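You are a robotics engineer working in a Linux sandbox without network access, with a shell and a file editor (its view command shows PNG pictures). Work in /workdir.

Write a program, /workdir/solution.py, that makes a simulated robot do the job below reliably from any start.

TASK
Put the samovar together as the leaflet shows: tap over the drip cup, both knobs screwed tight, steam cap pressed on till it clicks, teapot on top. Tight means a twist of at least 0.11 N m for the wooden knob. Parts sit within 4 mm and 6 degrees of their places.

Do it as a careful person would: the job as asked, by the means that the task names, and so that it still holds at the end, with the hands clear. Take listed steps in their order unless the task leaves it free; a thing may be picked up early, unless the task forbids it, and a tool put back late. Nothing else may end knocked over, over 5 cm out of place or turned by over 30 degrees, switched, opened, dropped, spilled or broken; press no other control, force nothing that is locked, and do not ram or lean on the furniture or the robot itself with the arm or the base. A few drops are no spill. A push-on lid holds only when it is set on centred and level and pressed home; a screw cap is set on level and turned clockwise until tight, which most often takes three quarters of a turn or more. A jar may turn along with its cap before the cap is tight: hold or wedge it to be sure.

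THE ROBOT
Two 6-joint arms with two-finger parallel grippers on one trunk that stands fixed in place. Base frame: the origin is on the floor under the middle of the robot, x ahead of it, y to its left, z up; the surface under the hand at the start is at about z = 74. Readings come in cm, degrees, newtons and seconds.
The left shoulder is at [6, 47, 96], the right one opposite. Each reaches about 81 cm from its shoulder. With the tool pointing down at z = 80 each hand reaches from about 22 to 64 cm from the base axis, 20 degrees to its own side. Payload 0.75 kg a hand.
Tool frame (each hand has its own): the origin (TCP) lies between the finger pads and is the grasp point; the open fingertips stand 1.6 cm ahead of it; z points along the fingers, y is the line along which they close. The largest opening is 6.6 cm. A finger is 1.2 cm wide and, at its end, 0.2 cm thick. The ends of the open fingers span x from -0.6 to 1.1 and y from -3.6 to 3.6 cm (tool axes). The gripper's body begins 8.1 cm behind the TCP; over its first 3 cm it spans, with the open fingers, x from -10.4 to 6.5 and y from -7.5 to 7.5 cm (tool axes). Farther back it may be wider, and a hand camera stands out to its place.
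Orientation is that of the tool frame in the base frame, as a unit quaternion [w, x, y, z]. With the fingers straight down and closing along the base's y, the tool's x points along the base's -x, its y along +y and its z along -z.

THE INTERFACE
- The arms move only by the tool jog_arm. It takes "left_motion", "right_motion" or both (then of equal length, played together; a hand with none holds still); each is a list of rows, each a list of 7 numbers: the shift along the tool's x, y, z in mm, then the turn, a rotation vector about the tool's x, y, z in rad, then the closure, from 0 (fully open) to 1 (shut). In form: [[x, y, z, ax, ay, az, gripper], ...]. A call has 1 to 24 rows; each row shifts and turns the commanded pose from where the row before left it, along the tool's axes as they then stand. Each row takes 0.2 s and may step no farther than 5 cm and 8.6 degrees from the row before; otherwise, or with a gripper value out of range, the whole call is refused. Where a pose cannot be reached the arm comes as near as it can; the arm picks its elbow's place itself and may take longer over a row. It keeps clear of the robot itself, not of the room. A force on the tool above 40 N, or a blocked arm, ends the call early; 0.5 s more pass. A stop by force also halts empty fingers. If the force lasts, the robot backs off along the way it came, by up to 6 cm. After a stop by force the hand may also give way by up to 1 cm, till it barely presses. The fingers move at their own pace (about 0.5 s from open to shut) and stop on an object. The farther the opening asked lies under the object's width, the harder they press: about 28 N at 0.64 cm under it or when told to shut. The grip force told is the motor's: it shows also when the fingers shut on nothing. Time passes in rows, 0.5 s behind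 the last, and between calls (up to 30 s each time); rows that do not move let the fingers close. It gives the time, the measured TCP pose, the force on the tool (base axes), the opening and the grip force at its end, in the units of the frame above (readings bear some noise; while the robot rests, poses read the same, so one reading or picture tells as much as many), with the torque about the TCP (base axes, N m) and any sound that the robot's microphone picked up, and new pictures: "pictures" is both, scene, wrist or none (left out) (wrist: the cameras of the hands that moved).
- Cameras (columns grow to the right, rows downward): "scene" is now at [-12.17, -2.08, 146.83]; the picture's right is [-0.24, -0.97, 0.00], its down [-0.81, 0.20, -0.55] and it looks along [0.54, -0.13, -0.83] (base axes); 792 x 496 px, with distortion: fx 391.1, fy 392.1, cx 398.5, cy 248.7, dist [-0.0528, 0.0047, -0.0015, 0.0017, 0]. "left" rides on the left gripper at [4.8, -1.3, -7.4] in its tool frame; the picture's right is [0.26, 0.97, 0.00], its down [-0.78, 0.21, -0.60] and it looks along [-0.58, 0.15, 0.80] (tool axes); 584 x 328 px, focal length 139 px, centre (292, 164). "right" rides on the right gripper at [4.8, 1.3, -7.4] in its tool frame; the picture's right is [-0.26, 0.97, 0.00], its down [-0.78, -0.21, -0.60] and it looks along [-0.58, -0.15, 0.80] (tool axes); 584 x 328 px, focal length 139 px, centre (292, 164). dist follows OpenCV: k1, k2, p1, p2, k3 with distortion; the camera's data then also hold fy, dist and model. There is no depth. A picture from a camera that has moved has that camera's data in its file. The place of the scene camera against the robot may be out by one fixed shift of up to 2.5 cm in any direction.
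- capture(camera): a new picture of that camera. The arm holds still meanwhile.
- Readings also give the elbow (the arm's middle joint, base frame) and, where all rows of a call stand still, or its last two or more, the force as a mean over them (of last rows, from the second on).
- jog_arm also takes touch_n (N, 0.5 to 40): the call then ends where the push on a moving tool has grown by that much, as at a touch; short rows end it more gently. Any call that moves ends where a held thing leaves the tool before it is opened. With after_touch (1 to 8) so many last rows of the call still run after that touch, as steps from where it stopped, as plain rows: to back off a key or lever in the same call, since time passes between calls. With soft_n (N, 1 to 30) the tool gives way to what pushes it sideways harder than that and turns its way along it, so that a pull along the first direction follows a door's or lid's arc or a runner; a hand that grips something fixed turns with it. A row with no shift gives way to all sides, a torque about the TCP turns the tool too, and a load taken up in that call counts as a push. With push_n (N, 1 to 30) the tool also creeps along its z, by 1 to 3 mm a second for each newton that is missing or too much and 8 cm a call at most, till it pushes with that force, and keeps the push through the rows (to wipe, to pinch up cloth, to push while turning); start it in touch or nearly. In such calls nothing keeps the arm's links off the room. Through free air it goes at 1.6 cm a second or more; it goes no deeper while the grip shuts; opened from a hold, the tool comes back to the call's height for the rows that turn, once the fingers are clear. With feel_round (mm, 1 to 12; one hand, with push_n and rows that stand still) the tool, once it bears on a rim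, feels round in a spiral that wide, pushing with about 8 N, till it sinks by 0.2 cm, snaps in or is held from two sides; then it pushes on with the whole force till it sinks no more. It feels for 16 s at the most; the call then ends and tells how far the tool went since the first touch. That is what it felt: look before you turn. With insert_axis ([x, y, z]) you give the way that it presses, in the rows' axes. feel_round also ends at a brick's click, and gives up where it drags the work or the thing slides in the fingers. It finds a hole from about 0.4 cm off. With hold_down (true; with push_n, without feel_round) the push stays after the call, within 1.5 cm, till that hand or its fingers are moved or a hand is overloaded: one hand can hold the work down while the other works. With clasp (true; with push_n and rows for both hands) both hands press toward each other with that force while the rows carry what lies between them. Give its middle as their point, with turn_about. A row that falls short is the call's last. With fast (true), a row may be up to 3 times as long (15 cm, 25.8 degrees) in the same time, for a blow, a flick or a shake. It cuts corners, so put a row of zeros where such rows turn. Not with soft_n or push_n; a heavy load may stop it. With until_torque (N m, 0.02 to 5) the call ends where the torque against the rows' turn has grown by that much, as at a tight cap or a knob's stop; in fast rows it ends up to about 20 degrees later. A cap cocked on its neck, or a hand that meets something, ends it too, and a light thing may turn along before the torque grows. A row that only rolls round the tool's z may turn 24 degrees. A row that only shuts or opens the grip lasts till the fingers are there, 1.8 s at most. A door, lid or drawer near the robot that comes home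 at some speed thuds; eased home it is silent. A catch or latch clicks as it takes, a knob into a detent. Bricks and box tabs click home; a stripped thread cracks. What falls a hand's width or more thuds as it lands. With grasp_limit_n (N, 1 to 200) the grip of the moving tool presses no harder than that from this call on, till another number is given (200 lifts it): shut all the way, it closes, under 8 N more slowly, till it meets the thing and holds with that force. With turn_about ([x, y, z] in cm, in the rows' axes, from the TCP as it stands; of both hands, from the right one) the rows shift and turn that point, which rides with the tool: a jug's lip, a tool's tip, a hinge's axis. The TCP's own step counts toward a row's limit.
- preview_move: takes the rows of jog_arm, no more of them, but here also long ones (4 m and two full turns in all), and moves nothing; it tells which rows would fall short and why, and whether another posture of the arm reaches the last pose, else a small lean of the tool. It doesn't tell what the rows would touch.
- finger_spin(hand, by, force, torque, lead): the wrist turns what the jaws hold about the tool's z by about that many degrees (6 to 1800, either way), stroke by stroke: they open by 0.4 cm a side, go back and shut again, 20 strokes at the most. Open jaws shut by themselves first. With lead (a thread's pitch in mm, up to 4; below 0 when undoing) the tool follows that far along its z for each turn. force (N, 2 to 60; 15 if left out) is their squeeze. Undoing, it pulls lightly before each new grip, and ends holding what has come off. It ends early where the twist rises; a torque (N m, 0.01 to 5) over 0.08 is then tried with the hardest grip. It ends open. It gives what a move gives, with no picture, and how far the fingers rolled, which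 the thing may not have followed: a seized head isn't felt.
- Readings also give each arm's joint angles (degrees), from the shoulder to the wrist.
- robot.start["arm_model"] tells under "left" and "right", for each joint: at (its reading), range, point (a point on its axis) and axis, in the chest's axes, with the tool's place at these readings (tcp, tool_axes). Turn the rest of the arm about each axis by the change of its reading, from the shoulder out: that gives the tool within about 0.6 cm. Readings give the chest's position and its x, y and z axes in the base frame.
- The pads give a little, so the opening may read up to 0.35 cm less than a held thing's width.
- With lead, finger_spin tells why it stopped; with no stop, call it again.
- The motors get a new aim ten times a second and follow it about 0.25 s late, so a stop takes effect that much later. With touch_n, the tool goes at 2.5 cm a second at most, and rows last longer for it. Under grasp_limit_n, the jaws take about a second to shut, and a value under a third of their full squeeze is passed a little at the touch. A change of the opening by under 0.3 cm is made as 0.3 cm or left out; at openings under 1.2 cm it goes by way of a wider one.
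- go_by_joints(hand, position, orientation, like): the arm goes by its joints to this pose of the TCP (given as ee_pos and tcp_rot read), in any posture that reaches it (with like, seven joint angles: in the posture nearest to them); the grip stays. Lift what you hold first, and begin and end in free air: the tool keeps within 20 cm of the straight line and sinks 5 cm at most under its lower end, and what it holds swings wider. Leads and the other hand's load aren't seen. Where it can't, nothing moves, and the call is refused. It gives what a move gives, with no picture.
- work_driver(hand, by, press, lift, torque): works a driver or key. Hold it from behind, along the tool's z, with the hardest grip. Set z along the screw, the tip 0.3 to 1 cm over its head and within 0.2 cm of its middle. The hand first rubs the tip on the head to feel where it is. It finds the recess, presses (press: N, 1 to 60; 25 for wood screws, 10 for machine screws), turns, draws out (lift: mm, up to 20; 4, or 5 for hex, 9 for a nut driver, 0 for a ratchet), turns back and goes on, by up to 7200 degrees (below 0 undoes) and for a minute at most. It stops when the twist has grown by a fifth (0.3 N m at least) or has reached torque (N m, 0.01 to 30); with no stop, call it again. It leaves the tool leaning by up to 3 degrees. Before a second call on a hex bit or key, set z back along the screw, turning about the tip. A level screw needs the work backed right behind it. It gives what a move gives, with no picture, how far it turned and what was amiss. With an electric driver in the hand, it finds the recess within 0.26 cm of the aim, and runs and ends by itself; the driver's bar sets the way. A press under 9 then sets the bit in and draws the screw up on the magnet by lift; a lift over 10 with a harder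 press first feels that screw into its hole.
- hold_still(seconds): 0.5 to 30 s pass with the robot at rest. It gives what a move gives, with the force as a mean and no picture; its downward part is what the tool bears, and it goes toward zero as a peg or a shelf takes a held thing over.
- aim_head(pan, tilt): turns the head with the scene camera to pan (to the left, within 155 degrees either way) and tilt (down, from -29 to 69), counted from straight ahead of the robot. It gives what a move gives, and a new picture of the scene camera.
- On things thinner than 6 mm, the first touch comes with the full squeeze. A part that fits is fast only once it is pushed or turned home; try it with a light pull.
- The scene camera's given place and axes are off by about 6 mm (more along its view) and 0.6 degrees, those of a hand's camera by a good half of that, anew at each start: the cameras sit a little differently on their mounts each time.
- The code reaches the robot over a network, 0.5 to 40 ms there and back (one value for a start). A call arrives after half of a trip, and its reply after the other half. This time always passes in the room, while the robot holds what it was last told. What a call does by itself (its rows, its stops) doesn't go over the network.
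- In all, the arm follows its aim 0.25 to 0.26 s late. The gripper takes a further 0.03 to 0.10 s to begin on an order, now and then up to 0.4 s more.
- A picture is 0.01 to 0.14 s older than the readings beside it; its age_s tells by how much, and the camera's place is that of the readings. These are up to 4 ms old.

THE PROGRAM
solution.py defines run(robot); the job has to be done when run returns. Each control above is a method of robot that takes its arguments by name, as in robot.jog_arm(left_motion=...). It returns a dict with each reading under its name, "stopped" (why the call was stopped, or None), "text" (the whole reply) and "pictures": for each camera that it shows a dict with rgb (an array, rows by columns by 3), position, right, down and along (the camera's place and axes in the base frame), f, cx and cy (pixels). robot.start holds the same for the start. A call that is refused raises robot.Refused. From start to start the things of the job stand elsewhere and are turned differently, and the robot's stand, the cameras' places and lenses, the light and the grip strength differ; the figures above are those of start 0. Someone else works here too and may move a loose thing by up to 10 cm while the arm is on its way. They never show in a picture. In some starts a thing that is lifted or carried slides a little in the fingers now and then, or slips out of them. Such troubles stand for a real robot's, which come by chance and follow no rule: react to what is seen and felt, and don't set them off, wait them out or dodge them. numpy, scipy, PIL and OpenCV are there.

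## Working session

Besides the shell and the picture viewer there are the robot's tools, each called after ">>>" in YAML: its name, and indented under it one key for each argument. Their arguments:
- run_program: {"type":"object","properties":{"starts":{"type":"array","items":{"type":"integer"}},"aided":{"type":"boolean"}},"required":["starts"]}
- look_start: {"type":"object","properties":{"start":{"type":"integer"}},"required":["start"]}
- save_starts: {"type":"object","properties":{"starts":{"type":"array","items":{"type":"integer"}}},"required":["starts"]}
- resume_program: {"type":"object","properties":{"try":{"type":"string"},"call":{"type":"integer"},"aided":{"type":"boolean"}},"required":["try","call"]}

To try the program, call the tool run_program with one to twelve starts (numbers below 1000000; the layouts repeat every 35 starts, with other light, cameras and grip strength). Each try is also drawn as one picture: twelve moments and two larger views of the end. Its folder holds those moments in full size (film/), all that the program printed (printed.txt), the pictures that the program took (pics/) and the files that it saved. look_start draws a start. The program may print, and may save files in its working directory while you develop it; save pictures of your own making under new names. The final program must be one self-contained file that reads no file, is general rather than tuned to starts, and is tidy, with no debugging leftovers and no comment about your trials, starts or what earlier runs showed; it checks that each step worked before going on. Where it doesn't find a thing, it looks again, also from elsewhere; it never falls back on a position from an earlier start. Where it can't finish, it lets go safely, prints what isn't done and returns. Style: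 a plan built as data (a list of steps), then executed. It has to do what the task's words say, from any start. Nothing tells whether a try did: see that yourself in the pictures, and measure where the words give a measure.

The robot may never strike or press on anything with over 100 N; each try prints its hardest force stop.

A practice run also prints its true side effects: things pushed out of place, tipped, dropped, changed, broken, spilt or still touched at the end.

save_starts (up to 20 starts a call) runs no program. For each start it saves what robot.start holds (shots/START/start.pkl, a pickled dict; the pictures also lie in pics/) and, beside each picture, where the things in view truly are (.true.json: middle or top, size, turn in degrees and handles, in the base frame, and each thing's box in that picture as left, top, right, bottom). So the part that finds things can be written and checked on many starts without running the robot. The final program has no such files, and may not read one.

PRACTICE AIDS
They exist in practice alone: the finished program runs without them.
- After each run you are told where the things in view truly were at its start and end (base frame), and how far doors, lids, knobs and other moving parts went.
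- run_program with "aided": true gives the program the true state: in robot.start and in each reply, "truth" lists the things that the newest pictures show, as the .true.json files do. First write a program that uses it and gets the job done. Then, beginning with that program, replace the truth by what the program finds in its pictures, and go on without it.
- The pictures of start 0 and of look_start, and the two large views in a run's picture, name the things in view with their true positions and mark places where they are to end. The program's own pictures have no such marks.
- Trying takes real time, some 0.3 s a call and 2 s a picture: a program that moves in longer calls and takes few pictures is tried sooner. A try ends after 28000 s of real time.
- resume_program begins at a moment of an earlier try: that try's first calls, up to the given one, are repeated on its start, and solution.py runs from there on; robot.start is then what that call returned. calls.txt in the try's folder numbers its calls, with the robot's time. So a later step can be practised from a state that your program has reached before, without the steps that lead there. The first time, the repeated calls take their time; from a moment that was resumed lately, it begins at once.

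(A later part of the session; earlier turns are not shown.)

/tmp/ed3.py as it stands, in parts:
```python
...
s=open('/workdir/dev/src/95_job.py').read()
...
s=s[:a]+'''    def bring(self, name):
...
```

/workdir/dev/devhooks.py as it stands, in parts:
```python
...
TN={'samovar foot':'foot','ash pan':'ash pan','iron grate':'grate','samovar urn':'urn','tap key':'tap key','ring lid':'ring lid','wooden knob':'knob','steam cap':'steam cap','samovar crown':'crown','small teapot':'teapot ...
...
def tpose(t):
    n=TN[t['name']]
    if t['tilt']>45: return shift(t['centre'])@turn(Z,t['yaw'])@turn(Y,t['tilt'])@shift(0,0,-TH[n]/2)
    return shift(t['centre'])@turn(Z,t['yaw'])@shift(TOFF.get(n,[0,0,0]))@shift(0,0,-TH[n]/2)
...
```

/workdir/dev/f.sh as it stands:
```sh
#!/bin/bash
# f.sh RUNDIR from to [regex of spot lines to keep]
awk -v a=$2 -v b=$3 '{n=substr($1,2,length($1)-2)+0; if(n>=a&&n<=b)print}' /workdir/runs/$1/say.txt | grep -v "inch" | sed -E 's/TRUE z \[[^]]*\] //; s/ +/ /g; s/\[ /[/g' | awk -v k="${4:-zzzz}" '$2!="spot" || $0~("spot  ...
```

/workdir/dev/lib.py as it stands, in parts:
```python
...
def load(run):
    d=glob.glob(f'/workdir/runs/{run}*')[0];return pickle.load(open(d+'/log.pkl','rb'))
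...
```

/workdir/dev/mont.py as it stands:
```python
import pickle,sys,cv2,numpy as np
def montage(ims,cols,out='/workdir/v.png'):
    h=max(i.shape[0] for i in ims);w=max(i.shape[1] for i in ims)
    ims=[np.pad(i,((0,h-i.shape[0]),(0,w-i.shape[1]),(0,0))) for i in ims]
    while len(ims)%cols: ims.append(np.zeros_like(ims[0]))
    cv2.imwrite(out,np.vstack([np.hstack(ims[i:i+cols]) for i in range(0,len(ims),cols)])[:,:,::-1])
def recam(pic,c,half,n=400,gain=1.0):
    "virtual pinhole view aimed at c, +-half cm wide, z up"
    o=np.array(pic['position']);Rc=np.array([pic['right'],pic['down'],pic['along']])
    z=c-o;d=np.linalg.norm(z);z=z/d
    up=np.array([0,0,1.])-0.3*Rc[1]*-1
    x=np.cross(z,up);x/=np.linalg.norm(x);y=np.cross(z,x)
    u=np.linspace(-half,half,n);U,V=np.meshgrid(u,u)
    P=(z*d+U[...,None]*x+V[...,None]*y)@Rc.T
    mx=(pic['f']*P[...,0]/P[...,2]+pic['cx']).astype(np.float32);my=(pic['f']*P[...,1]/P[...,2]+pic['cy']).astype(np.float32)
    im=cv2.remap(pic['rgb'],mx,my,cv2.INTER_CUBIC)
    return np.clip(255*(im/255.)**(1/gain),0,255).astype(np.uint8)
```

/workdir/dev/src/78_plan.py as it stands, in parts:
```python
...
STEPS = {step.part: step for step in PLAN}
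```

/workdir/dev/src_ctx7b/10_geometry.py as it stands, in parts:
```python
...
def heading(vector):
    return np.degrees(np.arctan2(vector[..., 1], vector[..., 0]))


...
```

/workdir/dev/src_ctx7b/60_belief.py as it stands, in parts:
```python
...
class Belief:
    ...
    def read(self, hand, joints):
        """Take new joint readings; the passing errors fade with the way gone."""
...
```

```bash
cd /workdir/dev; s=104; grep "STEP\|TROUBLE" ../runs/027_start$s/say.txt | cut -c1-90 | tail -n 14 | head -6; b=$(grep -m1 "missed" ../runs/027_start$s/say.txt | cut -d'[' -f2 | cut -d']' -f1); ./f.sh 027_start$s $((b-110)) $((b)) "urn" 200 | grep -v TURN | tail -n 42
```

```text
[372] STEP first knob t 594.5
[497] STEP second knob t 757.1
[663] STEP steam cap t 973.1
[736] TROUBLE the fingers missed the urn
[738] STEP steam cap t 1100.3
[777] TROUBLE not found: urn
[685] spot urn ok d28 sh0.52 n123/122 sur1.1 [-0.04 0.09 -0.13] [0.2 0.1 0.3] true-fit [0.3 -0.07 0.14] yaw 1 tilt 0
[687] spot urn ok d27 sh0.51 n105/103 sur0.5 [-0.04 0.04 -0.08] [0.1 0.1 0.2] true-fit [0.31 -0.04 0.12] yaw 1 tilt 0
[689] dip 0.2 0.08 F -0.15
[690] dip 0.4 0.30 F 0.15
[691] dip 0.6 0.66 F -0.18
[692] dip 0.8 0.72 F -0.24
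[693] dip 1.0 0.91 F 0.26
[694] dip 1.2 1.32 F -0.38
[694] poke [0. 0.] True [-0.1 0.04 0.08 0.51 0.38 -0.01] c [31.3, 2.3, 94.3] tilt 1 yaw 82.0 belief-err [-0.28 0.07 -0.46]
[694] sunk 0.77
[695] press -0.03 94.81124347325056
[696] press 0.64 94.60378916301072
[697] press 2.84 94.59315133945258
[698] press 3.52 94.58233329288905
[699] press 5.89 94.57315458399898
[700] press 7.21 94.57386620530511
[701] press 9.57 94.56339454997607
[702] SOUND heard: snap
[702] press 10.38 94.47368136071908
[702] down [-0. 0. 0. 1.3 0.29 -164.14]
[704] opened [-0.9 0.24 -0.01 -2.46 -0.56 162.92]
[706] spot urn ok d29 sh0.56 n115/122 sur2.3 [0.01 0.15 -0.14] [0.4 -0.1 3.1] true-fit [0.25 -0.15 0.19] yaw -2 tilt 0
[706] placed steam cap True [0. -0. -0. 1.4 0.44 -164.14] c [31.5, 2.1, 93.9] tilt 0 yaw 82.0 belief-err [-0.29 0.05 -0.15]
[706] misfit urn [-0.01 0.04 -0.04 0.31 -0.23 3.63] c [33.6, 2.3, 88.3] tilt 0 yaw -83.0 belief-err [-0.25 0.02 -0.07]
[706] SLIDE urn left cost 1.1 True [37.12 2.79 79.34] yaw -81 -> [37.12 2.79 79.34] yaw -85 tilt 15
[711] spot urn ok d30 sh0.55 n88/86 sur0.8 [0.01 0.03 -0.08] [0.2 0.4 -0. ] true-fit [0.24 -0.05 0.14] yaw -2 tilt 0
[713] spot urn ok d27 sh0.47 n85/86 sur0.3 [0.02 -0.02 0.02] [-0.2 0.3 -0. ] true-fit [0.23 -0. 0.03] yaw -2 tilt 0
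[714] pick urn left miss [0.01 0.01 0.09 0. 0. 0. ] [-54.24 27.55 68.94 -2.41 67.92 10.29] c [33.6, 2.3, 88.3] tilt 0 yaw -83.0 belief-err [-0.24 0.02 -0.05]
[716] width 4.82
[718] drag [-0.11 0.22 0.27 0.62 0.01 0.11] 4.82 [-3.3, 4.3, -10.6]
[719] drag [-0.08 0.17 0.6 0.54 0.04 0.04] 4.82 [-2.5, 3.8, -10.4]
[720] drag [-0.22 0.3 0.62 0.77 0.24 0.04] 4.82 [-3.1, 3.8, -11.7]
[722] opened [-0.09 0.14 -0.13 0.45 0.06 -0.49]
[724] spot urn ok d29 sh0.49 n103/90 sur10.2 [0.07 -0.08 -0.3 ] [-2.2 0.2 2.2] true-fit [0.7 -0.58 -0.36] yaw -4 tilt 0
[724] dragged [-0.51 0.46 0.51 2.46 1.23 2.98] c [33.6, 2.3, 88.3] tilt 0 yaw -86.0 belief-err [-0.79 0.68 0.45]
[724] misfit urn [-0.52 -0.43 0.48 -0.71 2.35 2.96] c [33.6, 2.3, 88.3] tilt 0 yaw -86.0 belief-err [-0.79 0.68 0.45]
[724] LEG urn right cost 5.9 True [37. 3. 80.] -> [37. 3. 79.] yaw -85 lean 0 tilt 40
[730] spot urn ok d27 sh0.55 n89/89 sur3.1 [-0.06 -0.15 -0.21] [-0.8 0.1 -0.2] true-fit [0.83 -0.44 -0.23] yaw -4 tilt 0
[732] spot urn ok d25 sh0.58 n88/88 sur2.0 [0.01 -0.1 -0.16] [-0.5 -0. -0.2] true-fit [0.75 -0.43 -0.25] yaw -4 tilt 0
[734] pick urn right miss [0.06 -0.11 -0.01 0. -0. -0. ] [60.04 22.78 86.59 -8.59 30.57 9.14] c [33.6, 2.3, 88.3] tilt 0 yaw -86.0 belief-err [-0.75 0.52 0.39]
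[736] width 5.85
[736] TROUBLE the fingers missed the urn
```

```bash
cd /workdir/dev; for d in ../runs/02[347]_*; do grep -H "STOPPED" $d/say.txt 2>/dev/null | head -3 | cut -c9-190; done; s=111; b=$(grep -m2 "STOPPED" ../runs/027_start$s/say.txt | tail -n1 | cut -d'[' -f2 | cut -d']' -f1); ./f.sh 027_start$s $((b-18)) $((b+6)) "tap key" 200 | head -30
```

```text
024_start70/say.txt:[275] STOPPED jog_arm stopped in row 5 (left hand): the held thing left the tool; the commanded pose is now the measured one
024_start70/say.txt:[495] STOPPED jog_arm stopped in row 13 (right hand): the held thing left the tool; the commanded pose is now the measured one
024_start72/say.txt:[348] STOPPED jog_arm stopped in row 5 (right hand): the held thing left the tool; the commanded pose is now the measured one
024_start72/say.txt:[487] STOPPED jog_arm stopped in row 5 (right hand): the held thing left the tool; the commanded pose is now the measured one
024_start74/say.txt:[525] STOPPED jog_arm stopped in row 15 (left hand): the held thing left the tool; the commanded pose is now the measured one
027_start101/say.txt:[784] STOPPED jog_arm stopped in row 8 (left hand): the held thing left the tool; the commanded pose is now the measured one
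027_start101/say.txt:[1217] STOPPED jog_arm stopped in row 2 (left hand): the force on the tool passed its limit at 40 N (the readings are from after the stop); the commanded pose is
027_start105/say.txt:[27] STOPPED jog_arm stopped in row 4 (left hand): the arm was blocked; the commanded pose is now the measured one
027_start108/say.txt:[317] STOPPED jog_arm stopped in row 5 (left hand): the arm was blocked; the commanded pose is now the measured one
027_start109/say.txt:[356] STOPPED jog_arm stopped in row 5 (left hand): the held thing left the tool; the commanded pose is now the measured one
027_start111/say.txt:[291] STOPPED jog_arm stopped in row 5 (left hand): the held thing left the tool; the commanded pose is now the measured one
027_start111/say.txt:[363] STOPPED jog_arm stopped in row 19 (left hand): the held thing left the tool; the commanded pose is now the measured one
[345] placed urn True [-0.06 0.14 -0.05 0.12 0.03 -0.06] c [32.9, 4.7, 88.3] tilt 0 yaw -104.0 belief-err [-0.42 -0.17 -0.07]
[345] misfit urn [-0.12 -0.09 -0.05 -0.06 0.11 -0.06] c [32.9, 4.7, 88.3] tilt 0 yaw -104.0 belief-err [-0.42 -0.17 -0.07]
[345] STEP tap key t 574.2
[345] LEG tap key left cost 1.7 True [45. 51. 74.] -> [24. 7. 83.] yaw 76 lean 0 tilt 0
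[351] spot tap key ok d20 sh0.60 n79/80 sur0.4 [0.02 -0.01 0.09] [-0.1 -0.2 -0.4] true-fit [0.12 0.11 -0.16] yaw 0 tilt 0
[353] spot tap key ok d17 sh0.52 n88/88 sur0.2 [-0.03 0. 0.06] [-0.1 -0.1 -0. ] true-fit [0.16 0.09 -0.12] yaw 0 tilt 0
[357] pick tap key left miss [0.07 0.01 -0.14 0. -0. 0.01] [5.99 25.29 109.79 -0.06 44.26 -44.79] c [45.4, 50.9, 77.1] tilt 0 yaw -129.0 belief-err [-0.15 -0.08 0.07]
[359] width 0.49
[362] spot tap key ok d14 sh0.48 n48/48 sur0.1 [-0.02 0.02 0.02] [0.3 -0.2 -0.6] true-fit [0.1 0.07 -0.01] yaw 0 tilt 1
[362] in hand [-0.1 0. 0.14 0.1 -0.58 -0.28] c [45.3, 50.9, 80.1] tilt 1 yaw -130.0 belief-err [-0.1 -0.07 0.01]
[363] STOPPED jog_arm stopped in row 19 (left hand): the held thing left the tool; the commanded pose is now the measured one
[363] SOUND heard: thud
[363] TROUBLE the left arm was stopped: stopped in row 19 (left hand): the held thing left the tool; the commanded pose is now the measured one
[365] STEP tap key t 609.0
[368] find tap key
[368] locate 0.55 0.32 [43.47 32.34 74. ]
```

```bash
cd /workdir/dev; cat > so.py <<'E'
exec(open('lib.py').read())
for d in sorted(glob.glob('/workdir/runs/'+sys.argv[1]+'_*')):
    try: L,V=pickle.load(open(d+'/log.pkl','rb'))
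    except: continue
    for i,l in enumerate(L):
        if l and l[2]['stopped'] and 'left the tool' in l[2]['stopped']:
            h='left' if 'left hand' in l[2]['stopped'] else 'right'
            k=max(j for j in range(i) if L[j] and L[j][2].get(h+'_grasp_force',0)<1)
            p0=np.array(L[k+1][2][h+'_ee_pos']);t=min((t for t in L[k+1][2]['truth'] if t['name'] in TN),key=lambda t:norm(np.array(t['centre'])-p0+[0,0,3*('urn' in t['name'])]))
            e=[[u['centre'],u['tilt']] for u in L[min(i+3,len(L)-1)][2]['truth'] if u['name']==t['name']]
            print(d[-12:],i+1,t['name'],'since grasp %.1fs'%(l[2]['time']-L[k+1][2]['time']),'moved',np.array(l[2][h+'_ee_pos'])-p0,'before',np.array(L[i-1][2][h+'_ee_pos'])-p0,l[2].get('heard'),e)
E
python3 so.py "02[1347]"; ./f.sh 024_start75 300 2000 zz 150 | grep -n "LEG\|TROUBLE\|placed" | head -20
```

```text
/024_start70 275 samovar urn since grasp 2.6s moved [0.25 0.02 4.18] before [ 0.   -0.01 -0.01] None [[[56.2, 39.8, 82.9], 0]]
/024_start70 495 wooden knob since grasp 4.4s moved [-0.56  0.43 -0.06] before [0. 0. 0.] None [[[47.0, 21.4, 75.8], 0], [[38.0, -6.1, 94.6], 0]]
/024_start72 348 ring lid since grasp 2.6s moved [0.25 0.09 3.27] before [-0.04 -0.06  0.01] None [[[51.0, -21.4, 75.7], 0]]
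/024_start72 487 wooden knob since grasp 2.4s moved [ 0.66 -0.91  0.12] before [0.03 0.03 0.  ] None [[[37.9, -6.2, 94.6], 0], [[42.3, 39.5, 75.8], 0]]
/024_start74 525 wooden knob since grasp 4.5s moved [ 0.23 -0.07 -0.13] before [0. 0. 0.] None [[[34.2, 1.1, 94.6], 0], [[39.2, 27.5, 75.8], 0]]
027_start101 784 steam cap since grasp 72.1s moved [-0.93  2.99  5.58] before [-1.63  3.57 20.46] thud [[[43.4, 23.2, 75.0], 137]]
027_start109 356 tap key since grasp 4.4s moved [ 3.27 -3.95  5.5 ] before [ 0.09 -0.04  3.05] None [[[33.8, 47.6, 77.1], 0]]
027_start111 291 samovar urn since grasp 2.8s moved [ 0.19 -0.15  4.21] before [0.08 0.05 0.23] None [[[58.8, 33.2, 82.9], 0]]
027_start111 363 tap key since grasp 6.9s moved [ -2.56 -25.09  14.92] before [-0.02 -0.02  2.91] thud [[[46.3, 33.0, 74.8], 99]]
4:[300] TROUBLE the urn has moved
25:[346] LEG urn left cost 7.2 False [56. 28. 74.] -> [55. 45. 74.] yaw -103 lean 0 tilt 20
37:[375] placed urn True [0.14 -0.25 0. 0.07 0.01 0.32] c [50.9, 45.7, 82.9] tilt 0 yaw -102.0 belief-err [0.36 -0.42 0. ]
38:[375] LEG urn left cost 2.0 True [55. 44. 74.] -> [38. -2. 79.] yaw -85 lean 0 tilt 40
59:[417] placed urn True [0.1 -0.06 -0.05 0.15 -0.29 -0.76] c [34.1, -2.1, 88.3] tilt 0 yaw -86.0 belief-err [0.24 -0.34 -0.07]
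62:[417] LEG tap key left cost 1.7 True [42. 19. 74.] -> [26. -3. 83.] yaw -86 lean 0 tilt 0
69:[429] TROUBLE the fingers missed the tap key
71:[431] LEG tap key left cost 1.9 True [42. 19. 74.] -> [26. -3. 83.] yaw -86 lean 0 tilt 0
78:[440] TROUBLE the fingers missed the tap key
80:[442] LEG tap key left cost 1.9 True [42. 19. 74.] -> [26. -3. 83.] yaw -86 lean 0 tilt 0
83:[445] TROUBLE the tap key has moved
85:[445] LEG tap key left cost 1.8 True [43. 19. 74.] -> [26. -3. 83.] yaw 94 lean 0 tilt 0
88:[448] TROUBLE the tap key has moved
90:[448] LEG tap key left cost 2.4 True [42. 18. 74.] -> [26. -3. 83.] yaw -86 lean 0 tilt 0
97:[457] TROUBLE the fingers missed the tap key
99:[459] LEG tap key left cost 1.8 True [43. 19. 74.] -> [26. -3. 83.] yaw -86 lean 0 tilt 0
106:[470] TROUBLE the fingers missed the tap key
```

```bash
cd /workdir/dev; cat ed.py; cat src/77_finder.py; cat > fin.py <<'E'
# fin.py RUN: final true misfits from the last truth in the log
exec(open('lib.py').read())
for d in sorted(glob.glob('/workdir/runs/'+sys.argv[1]+'*')):
    try: L,V=pickle.load(open(d+'/log.pkl','rb'))
    except: continue
    T={}
    for l in L[-60:]:
        if l:
            for t in l[2].get('truth',[]): T[t['name']]=t
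    P={TN[n]:(tpose(t),t) for n,t in T.items() if n in TN};out=[]
    for n,on in (('urn','foot'),('tap key','urn'),('ring lid','urn'),('crown','ring lid'),('teapot','crown'),('teapot','urn'),('teapot lid','teapot')):
        if n in P and on in P:
            o=inv(P[on][0])@P[n][0];s=STEPS[n].seat
            out.append(f"{n[-6:]}/{on[-4:]} {norm(o[:2,3]-s[:2]):.2f} z{o[2,3]-s[2]:.1f} y{heading(o[:3,0]):.0f} t{P[n][1]['tilt']}")
    print(d[-3:],' | '.join(out))
E
python3 fin.py 027_start109; python3 fin.py 027_start110; python3 fin.py 027_start117
```

```text
def sub(f,a,b):
    f=f if f.startswith('/') else '/workdir/dev/src/'+f
    s=open(f).read();assert s.count(a)==1,(f,a,s.count(a));open(f,'w').write(s.replace(a,b))
# ---------------------------------------------------------------- finder

PLAIN = 1.  # likeness and share of marks, added, from which a part counts as found


def tones(picture):
    """Masks of a picture by material, judged against the green of the table, and the stretch that the table covers."""
    rgb = cv2.GaussianBlur(picture.rgb, (0, 0), .6) + 4
    green = (rgb[..., 1] > 1.17 * rgb[..., 0]) & (rgb[..., 1] > rgb[..., 2]) & (picture.free > 0)
    ratio = np.log(rgb / np.median(rgb[green if green.any() else ~green], 0))
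    light = ratio[..., 1]
    red, blue = ratio[..., 0] - light, ratio[..., 2] - light
    grey, black = (red > .14) & (red < .6) & (blue > -.05), (light < -.55) & (blue > -.25) & (red + blue > .1) & (red < .5)
    table = (red < .14) & (abs(blue) < .3) & (light < .4) & ~black & (picture.free > 0)
    _, labels, sizes, _ = cv2.connectedComponentsWithStats(cv2.erode(table.astype(np.uint8), np.ones((3, 3))))
    stretch = np.isin(labels, 1 + np.flatnonzero(sizes[1:, 4] > sizes[1:, 4].max(initial=0) / 6)).astype(np.uint8)
    if stretch.any():
        cv2.fillConvexPoly(stretch, cv2.convexHull(cv2.findNonZero(stretch)), 1)
    return {'table': table, 'stretch': stretch, 'black': black,
            'steel': grey & (abs(light) < .6), 'white': grey & (light > .35),
            'brass': (blue < -.45) & (red > .1) & (red < .8 - .3 * (blue + .45)),
            'brown': (red > .5) & (light < -.1) & (blue > -1.2), 'wood': (red > .45) & (light > -.3) & (abs(blue + .45) < .35)}


def hide_platform(picture):
    pixels = np.indices(picture.free.shape[::-1]).T
    picture.free[picture.on_level(pixels, PLATFORM_TOP)[:, 0].reshape(picture.free.shape) < PLATFORM_FRONT - .5] = 0


def values_at(image, picture, points):
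    """An image's values where points show; 0 where they don't."""
    pixels = picture.project(points)
    shown = picture.sees(pixels)
    column, row = np.moveaxis(np.rint(pixels * shown[..., None]).astype(int), -1, 0)
    return image[row, column] * shown


def hulls(picture, shape, pose, margin=0.):
    """The outlines, in pixels, of a shape's drums that lie ahead of the camera."""
    circle = turn(Z, range(0, 360, 30))[:, :3, 0]
    drums = [apply(pose, np.vstack([circle * (radius + margin) + (x, y, z) for z in (bottom - margin, top + margin)]))
             for x, y, radius, bottom, top, _ in shape.solid]
    drums = [drum[(drum - picture.pose[:3, 3]) @ picture.pose[:3, 2] > 1] for drum in drums]
    return [cv2.convexHull(np.rint(picture.project(drum).clip(-3e3, 3e3)).astype(np.int32)) for drum in drums if len(drum)]


def covered(picture, things):
    """A copy of the picture without the things (shape, pose) that are accounted for."""
    rest = copy.copy(picture)
    rest.free = picture.free.copy()
    for shape, pose in things:
        for hull in hulls(picture, shape, pose, .3):
            cv2.fillConvexPoly(rest.free, hull, 0)
    return rest


def likeness(picture, masks, part, pose):
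    """How well a part's silhouette is filled with its material and surrounded by table; at most 1."""
    layers = np.zeros((3, *picture.free.shape), np.uint8)
    for layer, margin in zip(layers, (-.1, .15, .8 + part.shape.radius / 15)):
        for hull in hulls(picture, part.shape, pose, margin):
            cv2.fillConvexPoly(layer, hull, 1)
    left, top, width, height = cv2.boundingRect(layers[2])
    box = np.s_[top:top + height, left:left + width]
    inside, edge, near, free = (image[box] > 0 for image in (*layers, picture.free))
    own, other = masks[part.tone][box], ~masks['table'][box]
    if (inside & free).sum() < .55 * inside.sum() + 5 or not (near & ~edge & free).any():
        return -1.
    return (.6 * own + .4 * other)[inside & free].mean() - (.6 * own + .6 * other)[near & ~edge & free].mean() - .3 * (~free[inside]).mean()


def candidates(picture, masks, part, rest, middle, span):
    """Poses on the table within span of middle at which a part would show in its own colour."""
    shape, centre = part.shape, apply(rest, part.shape.height / 2 * Z[None])
    pitch = np.clip(shape.radius / 5, .4, 1)
    places = np.mgrid[-span:span:pitch, -span:span:pitch, :1].reshape(3, -1).T + [*middle, 0]
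    places = places[(places[:, 0] > PLATFORM_FRONT - 2) & (places[:, 0] < 85) & (abs(places[:, 1]) < 65)]
    fill = cv2.blur(((.7 * masks[part.tone] + .3 * ~masks['table']) * masks['stretch']).astype(np.float32), (3, 3))
    core = centre + np.vstack([np.eye(3), -np.eye(3)]) * min(shape.radius / 2, 4)
    places = places[values_at(fill, picture, core + places[:, None]).mean(1) > .3]
    period = 360 / len(part.turns) if lean(rest) < 1 else 360
    yaws = np.arange(0, period if period > 15 and shape is not LID else 1, min(80 / shape.radius, 22.5))
    poses = np.concatenate([placed_at(places + yaw * Z, shift(-centre[0, :2], 0) @ rest) for yaw in yaws])
    points = shape_balls(shape)[:, :3]
    merits = values_at(fill, picture, apply(poses, points[::len(points) // 50 + 1])).mean(1)
    chosen = []
    while len(chosen) < 60 and merits.max(initial=0) > .35:
        near = np.flatnonzero(norm(poses[:, :2, 3] - poses[merits.argmax(), :2, 3], axis=1) < shape.radius + 1)
        chosen += list(poses[near[np.argsort(-merits[near])[:30:3]]])
        merits[near] = 0
    return sorted(chosen, key=lambda pose: -likeness(picture, masks, part, pose))


def swung(shape, pose, yaw):
    """A pose turned about the vertical through the middle of the shape's axis."""
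    middle = pose[:3, 3] + pose[:3, 2] * shape.height / 2
    return shift(middle) @ turn(Z, yaw) @ shift(-middle) @ pose


def evidence(share, seen):
    """What a fit's marks say for it; those that are missing speak against it."""
    return seen * (share - .4)


def locate(picture, masks, part, middle, span):
    """A part's pose on the table as fitted, and as it rests exactly; None where it doesn't show plainly."""
    def fit(start):
        pose, _, share, seen = refine(picture, part.shape, start, start, spread(1, .1, 1.5, 12))
        return likeness(picture, masks, part, pose), share, seen, pose

    found = []
    for rest in part.rests:
        fits = [fit(pose) for pose in candidates(picture, masks, part, rest, middle, span)[:4]]
        alike, share, _, pose = max(fits, key=lambda fit: fit[0] + fit[1], default=(-1, 0, 0, None))
        if alike + share > .5 and (part.turns != ANY_TURN or lean(pose) > 45):
            if part.shape is LID:
                fits = [fit(best_turn(picture, LID_PINS, pose, np.pi))]
            else:
                fits += [fit(swung(part.shape, pose, yaw)) for yaw in np.arange(0, 360, 15 if part.shape.radius > 6 else 30)]
            most = max(fit[2] for fit in fits)
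            alike, share, _, pose = max(fits, key=lambda fit: fit[0] + evidence(*fit[1:3]) / most)
        if alike + share > PLAIN:
            found.append((alike + share, pose, placed_at(np.array([[*pose[:2, 3], heading((pose @ inv(rest))[:3, 0])]]), rest)[0]))
        say('    locate', f'{alike:.2f} {share:.2f}', None if pose is None else pose[:3, 3])  #dev
    return max(found, key=lambda fit: fit[0])[1:] if found else None


def vanished(picture, masks, shape, pose):
    """Whether bare table shows where a thing should be."""
    inside = np.zeros_like(picture.free)
    for hull in hulls(picture, shape, pose, -.1):
        cv2.fillConvexPoly(inside, hull, 1)
    shown = inside & picture.free > 0
    return shown.sum() > .3 * inside.sum() + 10 and masks['table'][shown].mean() > .65


def table_points(picture, masks):
    """Places near enough to the camera at which it shows the table."""
    rows, columns = np.nonzero(cv2.erode((masks['table'] & masks['stretch']).astype(np.uint8), np.ones((5, 5)))[::3, ::3])
    points = picture.on_level(np.c_[np.r_[columns, 0], np.r_[rows, 0]] * 3, TABLE)[:-1]
    return points[norm(points - picture.pose[:3, 3], axis=1) < 1.7 * (picture.pose[2, 3] - TABLE), :2]


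def locate_leaflet(picture, masks):
    """The leaflet's pose, from the line on which its white face meets the table; None if there is none."""
    poses = placed_at(np.mgrid[55:95., -50:51:2, -135:-44:3].reshape(3, -1).T, shift(0, 0, TABLE))
    along = np.linspace(-20, 20, 14)
    face = apply(poses, np.array([(x, -9.65 + .45 * z, z) for x in along for z in (.5, 3)]))
    front = apply(poses, np.array([(x, -10.6, 0) for x in along] + [(x, -9, 0) for x in (-24, -22.5, 22.5, 24)]))
    merits = values_at(masks['white'], picture, face).mean(1) + values_at(masks['table'], picture, front).mean(1)
    return poses[merits.argmax()] if merits.max() > 1.3 else None
109 urn/foot 0.09 z-0.0 y-1 t0 | ap key/urn 0.05 z0.0 y1 t0 | ng lid/urn 0.26 z0.0 y0 t0 | crown/ lid 0.14 z-0.0 y110 t0 | teapot/rown 0.10 z0.0 y-110 t0 | teapot/urn 0.13 z15.8 y0 t0 | ot lid/apot 0.13 z-0.1 y116 t0
110 urn/foot 0.19 z-0.0 y-2 t0 | ap key/urn 0.04 z0.0 y-1 t0 | ng lid/urn 0.07 z0.0 y0 t0 | crown/ lid 0.10 z-0.0 y-1 t0 | teapot/rown 0.34 z0.0 y-1 t0 | teapot/urn 0.39 z15.8 y-2 t0 | ot lid/apot 0.12 z-0.1 y144 t0
117 urn/foot 0.15 z-0.0 y-1 t0 | ap key/urn 0.07 z0.0 y1 t0 | ng lid/urn 0.12 z0.0 y0 t0 | crown/ lid 0.28 z-0.0 y167 t0 | teapot/rown 0.15 z0.0 y-167 t0 | teapot/urn 0.10 z15.8 y0 t0 | ot lid/apot 0.05 z-0.1 y-118 t0
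```

```bash
cd /workdir/dev; for s in 110 117; do a=$(grep -m1 "STEP teapot t" ../runs/027_start$s/say.txt | cut -d'[' -f2 | cut -d']' -f1); ./f.sh 027_start$s $((a-1)) 3000 "teapot +[oB]|crown" 175 | grep -v " dip \|opened\|width\| pick\|sunk" | sed 's/true-fit/tf/; s/belief-err/be/' | awk '/LEG teapot (l|r)[a-z]+ cost/{p=0} /in hand/{p=1} p' | head -$([ $s = 110 ] && echo 36 || echo 0); done; grep "misfit teapot \[\|SLIDE teapot\|dragged\|TROUBLE" ../runs/027_start117/say.txt | tail -n 16 | sed -E 's/TRUE z \[[^]]*\] //; s/ +/ /g' | cut -c1-160
```

```text
[912] in hand [-0.26 0.14 0.06 -0.68 -0.2 -1. ] c [35.8, -41.9, 80.6] tilt 1 yaw -132.0 be [-0.17 -0.32 -0.05]
[916] spot teapot ok d18 sh0.68 n132/131 sur0.1 [0.03 -0.01 -0.02] [-0.1 -0.3 0.3] tf [-0.36 0.52 0.12] yaw 0 tilt 1
[918] spot teapot ok d17 sh0.66 n131/131 sur0.1 [0. -0.01 0. ] [-0.1 -0. 0.1] tf [-0.33 0.47 0.15] yaw 0 tilt 1
[925] poke [0. 0.] True [-0.06 -0.05 0.52 -0.84 0.54 -0.25] c [37.4, 0.1, 102.9] tilt 1 yaw -77.0 be [0.29 -0.56 -0.12]
[927] down [-0.09 -0.13 0.02 -1.39 0.81 -0.21]
[931] spot teapot ok d21 sh0.60 n138/137 sur0.5 [0.03 0.08 0.15] [0.9 -1.8 0. ] tf [-0.39 0.57 -0.13] yaw -0 tilt 0
[931] placed teapot True [-0.14 -0.03 0.11 -0.52 -0.69 -0.32] c [37.3, 0.1, 102.3] tilt 0 yaw -77.0 be [0.31 -0.54 0.07]
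[934] spot teapot ok d70 sh0.66 n160/162 sur1.1 [-0.14 0. -0.09] [0.1 0.2 1.1] tf [-0.17 0.54 0.02] yaw -1 tilt 0
[934] misfit teapot [-0.01 -0.17 0.03 0.43 -0.67 0.31] c [37.3, 0.1, 102.3] tilt 0 yaw -77.0 be [0.26 -0.55 -0.02]
[934] STEP teapot lid t 1432.9
[934] LEG teapot lid right cost 1.4 True [56. -53. 74.] -> [37. -0. 106.] yaw 179 lean 1 tilt 30
[947] in hand [0.09 0.01 0.03 -0.06 -0.07 0.09] c [55.5, -52.6, 78.8] tilt 1 yaw -83.0 be [-0.13 -0.2 0.16]
[951] spot teapot ok d19 sh0.57 n116/116 sur0.3 [-0.06 0.02 0.02] [0.4 0.3 -0.2] tf [-0.2 0.51 0.02] yaw -1 tilt 0
[953] spot teapot ok d18 sh0.60 n108/108 sur0.2 [0.01 -0. -0.06] [0.1 0.1 -0.1] tf [-0.25 0.53 0.1 ] yaw -1 tilt 0
[962] poke [0. 0.] True [0.19 0.25 0.17 -0.37 0.4 -0.18] c [37.4, 0.4, 107.3] tilt 1 yaw 66.0 be [0.29 -0.45 0.13]
[967] down [0.37 0.48 0.2 0.13 0.29 -0.28]
[971] spot teapot ok d20 sh0.51 n86/82 sur0.3 [-0.04 -0.08 -0. ] [0. -0.1 -0.2] tf [-0.3 0.5 0.05] yaw -1 tilt 0
[971] placed teapot lid True [0.03 0. -0.02 0.3 0.46 -0.22] c [37.1, 0.0, 107.2] tilt 0 yaw 67.0 be [0.43 -0.3 0.03]
[971] misfit teapot lid [0. 0.03 -0.02 -0.38 0.4 -0. ] c [37.1, 0.0, 107.2] tilt 0 yaw 67.0 be [0.43 -0.3 0.03]
[974] spot teapot ok d70 sh0.62 n95/94 sur1.5 [-0.08 -0.06 -0.07] [0.1 -0.2 -0. ] tf [-0.26 0.49 0.11] yaw -1 tilt 0
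[974] misfit teapot [-0. -0.22 -0.01 0.16 -0.22 -0.18] c [37.2, 0.0, 102.3] tilt 0 yaw -77.0 be [0.32 -0.46 -0.07]
[891] dragged [ 0.09 -0.53 0.09 -0.55 0.03 -0.14] c [36.4, 1.6, 102.3] tilt 0 yaw -122.0 belief-err [-0.45 -0.11 0.13]
[894] misfit teapot [0.4 0.28 0.01 0.07 0.07 0.05] c [36.4, 1.6, 102.3] tilt 0 yaw -122.0 belief-err [-0.51 -0.06 0.06]
[894] SLIDE teapot left cost 0.3 True [35.94 1.62 98.4 ] yaw -122 -> [35.92 2.11 98.4 ] yaw -122 tilt 21
[913] dragged [-0.01 -0.48 0.05 -0.32 -0.12 -0.17] c [36.3, 1.6, 102.3] tilt 0 yaw -122.0 belief-err [-0.44 -0.05 0.11]
[916] misfit teapot [0.4 0.2 0.01 0.13 0.16 0. ] c [36.3, 1.6, 102.3] tilt 0 yaw -122.0 belief-err [-0.48 -0.01 0.06]
[916] SLIDE teapot left cost 0.3 True [35.87 1.67 98.41] yaw -122 -> [35.92 2.12 98.41] yaw -122 tilt 21
[934] dragged [-0.06 -0.35 0.04 -0.34 -0.05 -0.04] c [36.3, 1.7, 102.3] tilt 0 yaw -122.0 belief-err [-0.49 -0.02 0.1 ]
[934] TROUBLE the teapot does not sit well
[937] misfit teapot [0.33 0.1 0. 0.12 0.11 0.11] c [36.3, 1.7, 102.3] tilt 0 yaw -122.0 belief-err [-0.52 0.01 0.06]
[937] SLIDE teapot left cost 0.2 True [35.83 1.79 98.41] yaw -122 -> [35.92 2.12 98.41] yaw -122 tilt 21
[954] dragged [ 0.22 -0.37 0.05 -0.17 -0.2 0.13] c [36.5, 1.7, 102.3] tilt 0 yaw -122.0 belief-err [-0.41 -0.04 0.11]
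[957] misfit teapot [ 0.21 0.35 -0. 0.1 0.22 0.21] c [36.5, 1.7, 102.3] tilt 0 yaw -122.0 belief-err [-0.45 -0.02 0.06]
[957] SLIDE teapot left cost 0.3 True [36.1 1.76 98.41] yaw -122 -> [35.92 2.12 98.41] yaw -122 tilt 21
[975] dragged [ 0.11 -0.14 0.03 -0.31 -0.08 0.73] c [36.4, 1.9, 102.3] tilt 0 yaw -122.0 belief-err [-0.42 -0. 0.09]
[978] misfit teapot [ 0.06 0.14 -0.01 0.11 0.15 0.8 ] c [36.4, 1.9, 102.3] tilt 0 yaw -122.0 belief-err [-0.45 0.02 0.06]
[1031] misfit teapot [ 0.06 0.11 0. 0.05 -0.03 0.78] c [36.4, 2.0, 102.3] tilt 0 yaw -122.0 belief-err [-0.45 -0.06 0.07]
```

```bash
cd /workdir/dev; for s in 117 109; do a=$(grep -m1 "STEP teapot t" ../runs/027_start$s/say.txt | cut -d'[' -f2 | cut -d']' -f1); ./f.sh 027_start$s $((a-1)) 3000 "teapot +[oB]|crown" 175 | grep -v "width\| pick\|sunk" | sed 's/true-fit/tf/; s/belief-err/be/' | awk '/misfit teapot/{if(p)print; p=0;q=1} /in hand/{p=!q} p' | head -36; done
```

```text
[816] in hand [-0.25 -0.01 -0.03 0.18 -0.59 -0.07] c [31.8, -45.7, 81.1] tilt 0 yaw -49.0 be [-0.68 0.19 -0.05]
[820] spot teapot ok d17 sh0.61 n155/155 sur0.2 [0.03 0. -0.03] [0. -0.3 -0.1] tf [0.58 -0.07 -0.05] yaw 1 tilt 0
[822] spot teapot ok d17 sh0.63 n155/155 sur0.1 [0.02 0. -0. ] [-0. -0.3 -0. ] tf [0.52 0.07 -0.03] yaw 1 tilt 0
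[831] dip 0.2 0.52 F -1.58
[832] dip 0.4 0.56 F -3.45
[833] dip 0.6 0.54 F -1.6
[834] dip 0.8 0.64 F -0.87
[835] dip 1.0 1.20 F -3.5
[835] poke [0. 0.] True [-0.09 -0.21 0.63 -1.33 0.74 0.39] c [36.4, 2.0, 102.9] tilt 2 yaw -122.0 be [-0.64 -0.15 0.03]
[836] dip 0.2 0.01 F -1.5
[837] dip 0.4 0.45 F -3.74
[838] dip 0.6 0.44 F -1.05
[839] dip 0.8 0.48 F -0.95
[840] dip 1.0 0.48 F 1.2
[841] dip 1.2 0.48 F 3.74
[841] down [-0.09 -0.26 0.15 -1.71 1.19 0.25]
[843] opened [-0.13 0.02 0.14 0.23 0.45 0.07]
[845] spot teapot ok d21 sh0.62 n173/173 sur0.8 [-0.16 -0.15 0.09] [1.6 -1.5 0.4] tf [0.59 0.05 -0.14] yaw 1 tilt 0
[845] placed teapot True [-0.17 -0.44 0.12 -0.26 -0.27 0.58] c [36.2, 1.7, 102.4] tilt 0 yaw -121.0 be [-0.51 -0.08 0.02]
[848] spot teapot ok d67 sh0.75 n162/163 sur1.6 [-0.16 -0.07 -0.04] [0.6 0.3 0.5] tf [0.67 0.15 0.03] yaw 0 tilt 0
[848] misfit teapot [0.48 0.03 0.04 0.1 0.1 0.89] c [36.2, 1.7, 102.4] tilt 0 yaw -121.0 be [-0.57 -0.1 -0.06]
[847] in hand [-0.03 -0.01 -0.06 0.03 -0.2 0.23] c [35.5, -31.6, 80.9] tilt 0 yaw 117.0 be [0.03 0.29 -0.02]
[851] spot teapot ok d17 sh0.68 n126/125 sur0.1 [-0.01 -0. 0. ] [-0.1 0.2 0.1] tf [-0.17 0.14 -0.03] yaw -0 tilt 0
[853] spot teapot ok d17 sh0.65 n126/126 sur0.0 [0.01 0.01 -0.01] [0. -0. 0.1] tf [-0.11 0.14 -0.05] yaw -1 tilt 0
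[858] dip 0.2 0.17 F -2.8
[859] dip 0.4 0.54 F -3.13
[860] dip 0.6 0.63 F -3.05
[861] dip 0.8 0.64 F -2.11
[862] dip 1.0 0.78 F -0.9
[863] dip 1.2 0.90 F -1.51
[864] dip 1.4 0.99 F -0.65
[865] dip 1.6 1.69 F -3.52
[865] poke [0. 0.] True [0.15 0.17 0.24 -0.72 0.34 -0.22] c [30.3, 5.9, 102.5] tilt 1 yaw -49.0 be [0.08 -0.19 0.01]
[866] dip 0.2 0.08 F -2.52
[867] dip 0.4 0.12 F -1.07
[868] dip 0.6 0.12 F 0.07
[869] dip 0.8 0.12 F 1.77
[869] down [0.3 0.4 0.13 -0.48 0.18 -0.2 ]
[871] opened [0. 0.03 -0.04 0.34 -0.2 0.08]
[873] spot teapot ok d21 sh0.53 n168/171 sur0.5 [-0.04 -0.08 0.23] [-0.5 -0.4 0.1] tf [-0.1 0.24 -0.33] yaw -0 tilt 0
[873] placed teapot True [0.33 0.38 0.24 -0.88 -0.22 -0.19] c [30.4, 6.1, 102.3] tilt 0 yaw -49.0 be [0.15 -0.19 0.21]
[876] spot teapot ok d64 sh0.76 n180/178 sur1.9 [-0.16 -0.07 -0.02] [0.7 -0.4 0.2] tf [0.01 0.27 -0.18] yaw -0 tilt 0
[876] spot crown BAD d67 sh0.33 n23/23 sur0.3 [-0.03 -0.03 -0.03] [0.1 -0.3 -0. ] tf [-0.03 0.13 0.05] yaw 110 tilt 0
[876] misfit teapot [-0.09 0.43 0.16 -0.04 -0.69 -0.08] c [30.4, 6.1, 102.3] tilt 0 yaw -49.0 be [0.1 -0.22 0.13]
```

```bash
cd /workdir/dev; ./f.sh 027_start117 849 915 zz 170 | grep "drag\|opened\|misfit"; grep -h "SLIDE\|dragged" ../runs/027_*/say.txt | grep -A1 "SLIDE \(urn\|ring\|tap\)" | grep -v "^--" | sed -E 's/TRUE z \[[^]]*\] //; s/ +/ /g; s/cost [0-9.]* //; s/belief-err.*//' | cut -c1-140 | head -50
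```

```text
[864] drag [0.02 -0.44 -0. -0.37 -0.35 0.23] 5.64 [3.6, -5.0, 0.2]
[865] drag [0.15 -0.43 0.01 -0.9 -0.52 0.28] 5.64 [3.3, -5.1, 3.4]
[866] drag [0.15 -0.48 0.02 -1.36 -0.65 -0.21] 5.64 [2.9, -4.6, 2.9]
[868] opened [-0.02 -0.1 0.28 0.24 -0.27 0.06]
[870] dragged [0.18 -0.52 0.07 -0.17 -0.25 -0.28] c [36.5, 1.6, 102.3] tilt 0 yaw -123.0 belief-err [-0.46 -0.1 0.11]
[873] misfit teapot [0.34 0.36 0.01 0.13 0.36 -0.08] c [36.5, 1.6, 102.3] tilt 0 yaw -123.0 belief-err [-0.52 -0.06 0.04]
[885] drag [0.12 -0.44 0.03 -0.29 -0.26 -0.13] 5.64 [2.6, -5.6, 2.4]
[886] drag [0.15 -0.46 0.04 -0.61 -0.51 -0.1 ] 5.64 [3.2, -4.4, 2.5]
[887] drag [0.15 -0.46 0.06 -0.89 -0.68 -0.08] 5.64 [3.7, -5.1, 1.1]
[889] opened [-0.08 0. 0.27 -0.07 -0.18 0.34]
[891] dragged [0.09 -0.53 0.09 -0.55 0.03 -0.14] c [36.4, 1.6, 102.3] tilt 0 yaw -122.0 belief-err [-0.45 -0.11 0.13]
[894] misfit teapot [0.4 0.28 0.01 0.07 0.07 0.05] c [36.4, 1.6, 102.3] tilt 0 yaw -122.0 belief-err [-0.51 -0.06 0.06]
[907] drag [-0.03 -0.51 0. -0.53 0.07 -0.21] 5.64 [3.5, -5.8, 2.8]
[908] drag [0.01 -0.5 0. -0.55 0.03 -0.44] 5.64 [2.1, -5.0, 3.6]
[909] drag [0.02 -0.43 0.02 -0.96 -0.09 -0.2 ] 5.64 [3.0, -3.9, 2.0]
[911] opened [-0.09 0.07 0.08 -0.18 -0.01 -0.09]
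[913] dragged [-0.01 -0.48 0.05 -0.32 -0.12 -0.17] c [36.3, 1.6, 102.3] tilt 0 yaw -122.0 belief-err [-0.44 -0.05 0.11]
[691] SLIDE urn left True [30.02 7.3 79.38] yaw 66 -> [30.02 7.3 79.38] yaw 71 tilt 1
[709] dragged [ 0.03 -0.15 -0.03 -0.35 -0.27 -0.27] c [32.4, 6.4, 88.3] tilt 0 yaw 70.0 
[709] SLIDE ring lid left True [29.87 7.22 91.72] yaw 60 -> [29.87 7.22 91.72] yaw 70 tilt 0
[726] dragged [ 0.08 -0.15 -0.11 0.26 -0.06 0.31] c [29.0, 7.6, 93.5] tilt 0 yaw 70.0 
[625] SLIDE urn left True [37.1 2.81 79.39] yaw -88 -> [37.1 2.81 79.39] yaw -85 tilt 15
[646] dragged [ 0. -0.05 0.02 -0.14 -0.31 0.37] c [33.6, 2.3, 88.3] tilt 0 yaw -83.0 
[646] SLIDE ring lid left True [36.91 2.87 91.77] yaw -89 -> [36.91 2.87 91.77] yaw -84 tilt 10
[663] dragged [-0.05 0.07 -0.06 0.3 0.19 -0.35] c [37.2, 2.8, 93.5] tilt 0 yaw -85.0 
[706] SLIDE urn left True [37.12 2.79 79.34] yaw -81 -> [37.12 2.79 79.34] yaw -85 tilt 15
[724] dragged [-0.51 0.46 0.51 2.46 1.23 2.98] c [33.6, 2.3, 88.3] tilt 0 yaw -86.0 
[581] SLIDE ring lid left True [30.32 5.88 91.79] yaw -54 -> [30.32 5.88 91.79] yaw -49 tilt 0
[601] dragged [ 0.08 -0.08 -0.02 -0.09 0.48 -0.07] c [30.4, 5.9, 93.5] tilt 0 yaw -49.0 
[724] SLIDE ring lid left True [30.16 5.8 91.78] yaw -54 -> [30.16 5.8 91.78] yaw -50 tilt 0
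[744] dragged [-0.11 -0.03 -0.13 -0.48 -0.08 0.12] c [30.0, 5.7, 93.5] tilt 0 yaw -50.0 
[274] SLIDE urn left True [67.47 23.04 74. ] yaw 147 -> [55.47 27.04 74. ] yaw 147 tilt 30
[294] dragged [ 0.6 -0.35 0. -0.01 -0. -0.84] c [57.7, 30.5, 82.9] tilt 0 yaw 147.0 
[700] SLIDE ring lid right True [37.78 -0.13 91.74] yaw -83 -> [37.78 -0.13 91.74] yaw -76 tilt 10
[721] dragged [ 0.04 0. -0.05 -0.59 0.12 -0.19] c [37.5, 0.2, 93.5] tilt 0 yaw -76.0 
[310] SLIDE urn left True [69.7 42.13 73.98] yaw -163 -> [59.7 38.13 73.98] yaw -163 tilt 30
[329] dragged [ 4.78 0.47 -0. 0. -0.21 1.4 ] c [63.8, 41.8, 82.9] tilt 0 yaw -162.0 
[694] SLIDE urn left True [37.95 10.07 79.35] yaw 89 -> [37.95 10.07 79.35] yaw 94 tilt 0
[711] dragged [-0.1 -0.07 0.01 -0.48 0.48 -0.44] c [42.1, 10.1, 88.3] tilt 0 yaw 94.0 
[711] SLIDE ring lid left True [38.02 10.05 91.75] yaw 88 -> [38.02 10.05 91.75] yaw 93 tilt 0
[730] dragged [ 0.06 0.01 -0.19 0.89 0.07 0.42] c [38.5, 9.8, 93.5] tilt 0 yaw 93.0 
[543] SLIDE ring lid left True [36.24 2.04 91.81] yaw -126 -> [36.24 2.04 91.81] yaw -121 tilt 10
[566] dragged [ 0.01 -0.09 -0.04 -0.04 -0.22 -0.26] c [36.7, 1.8, 93.5] tilt 0 yaw -121.0 
[696] SLIDE ring lid left True [36.06 2.17 91.81] yaw -127 -> [36.06 2.17 91.81] yaw -122 tilt 10
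[714] dragged [ 0.08 -0.05 -0.07 0.34 -0.1 0.1 ] c [36.4, 2.0, 93.5] tilt 0 yaw -122.0 
```

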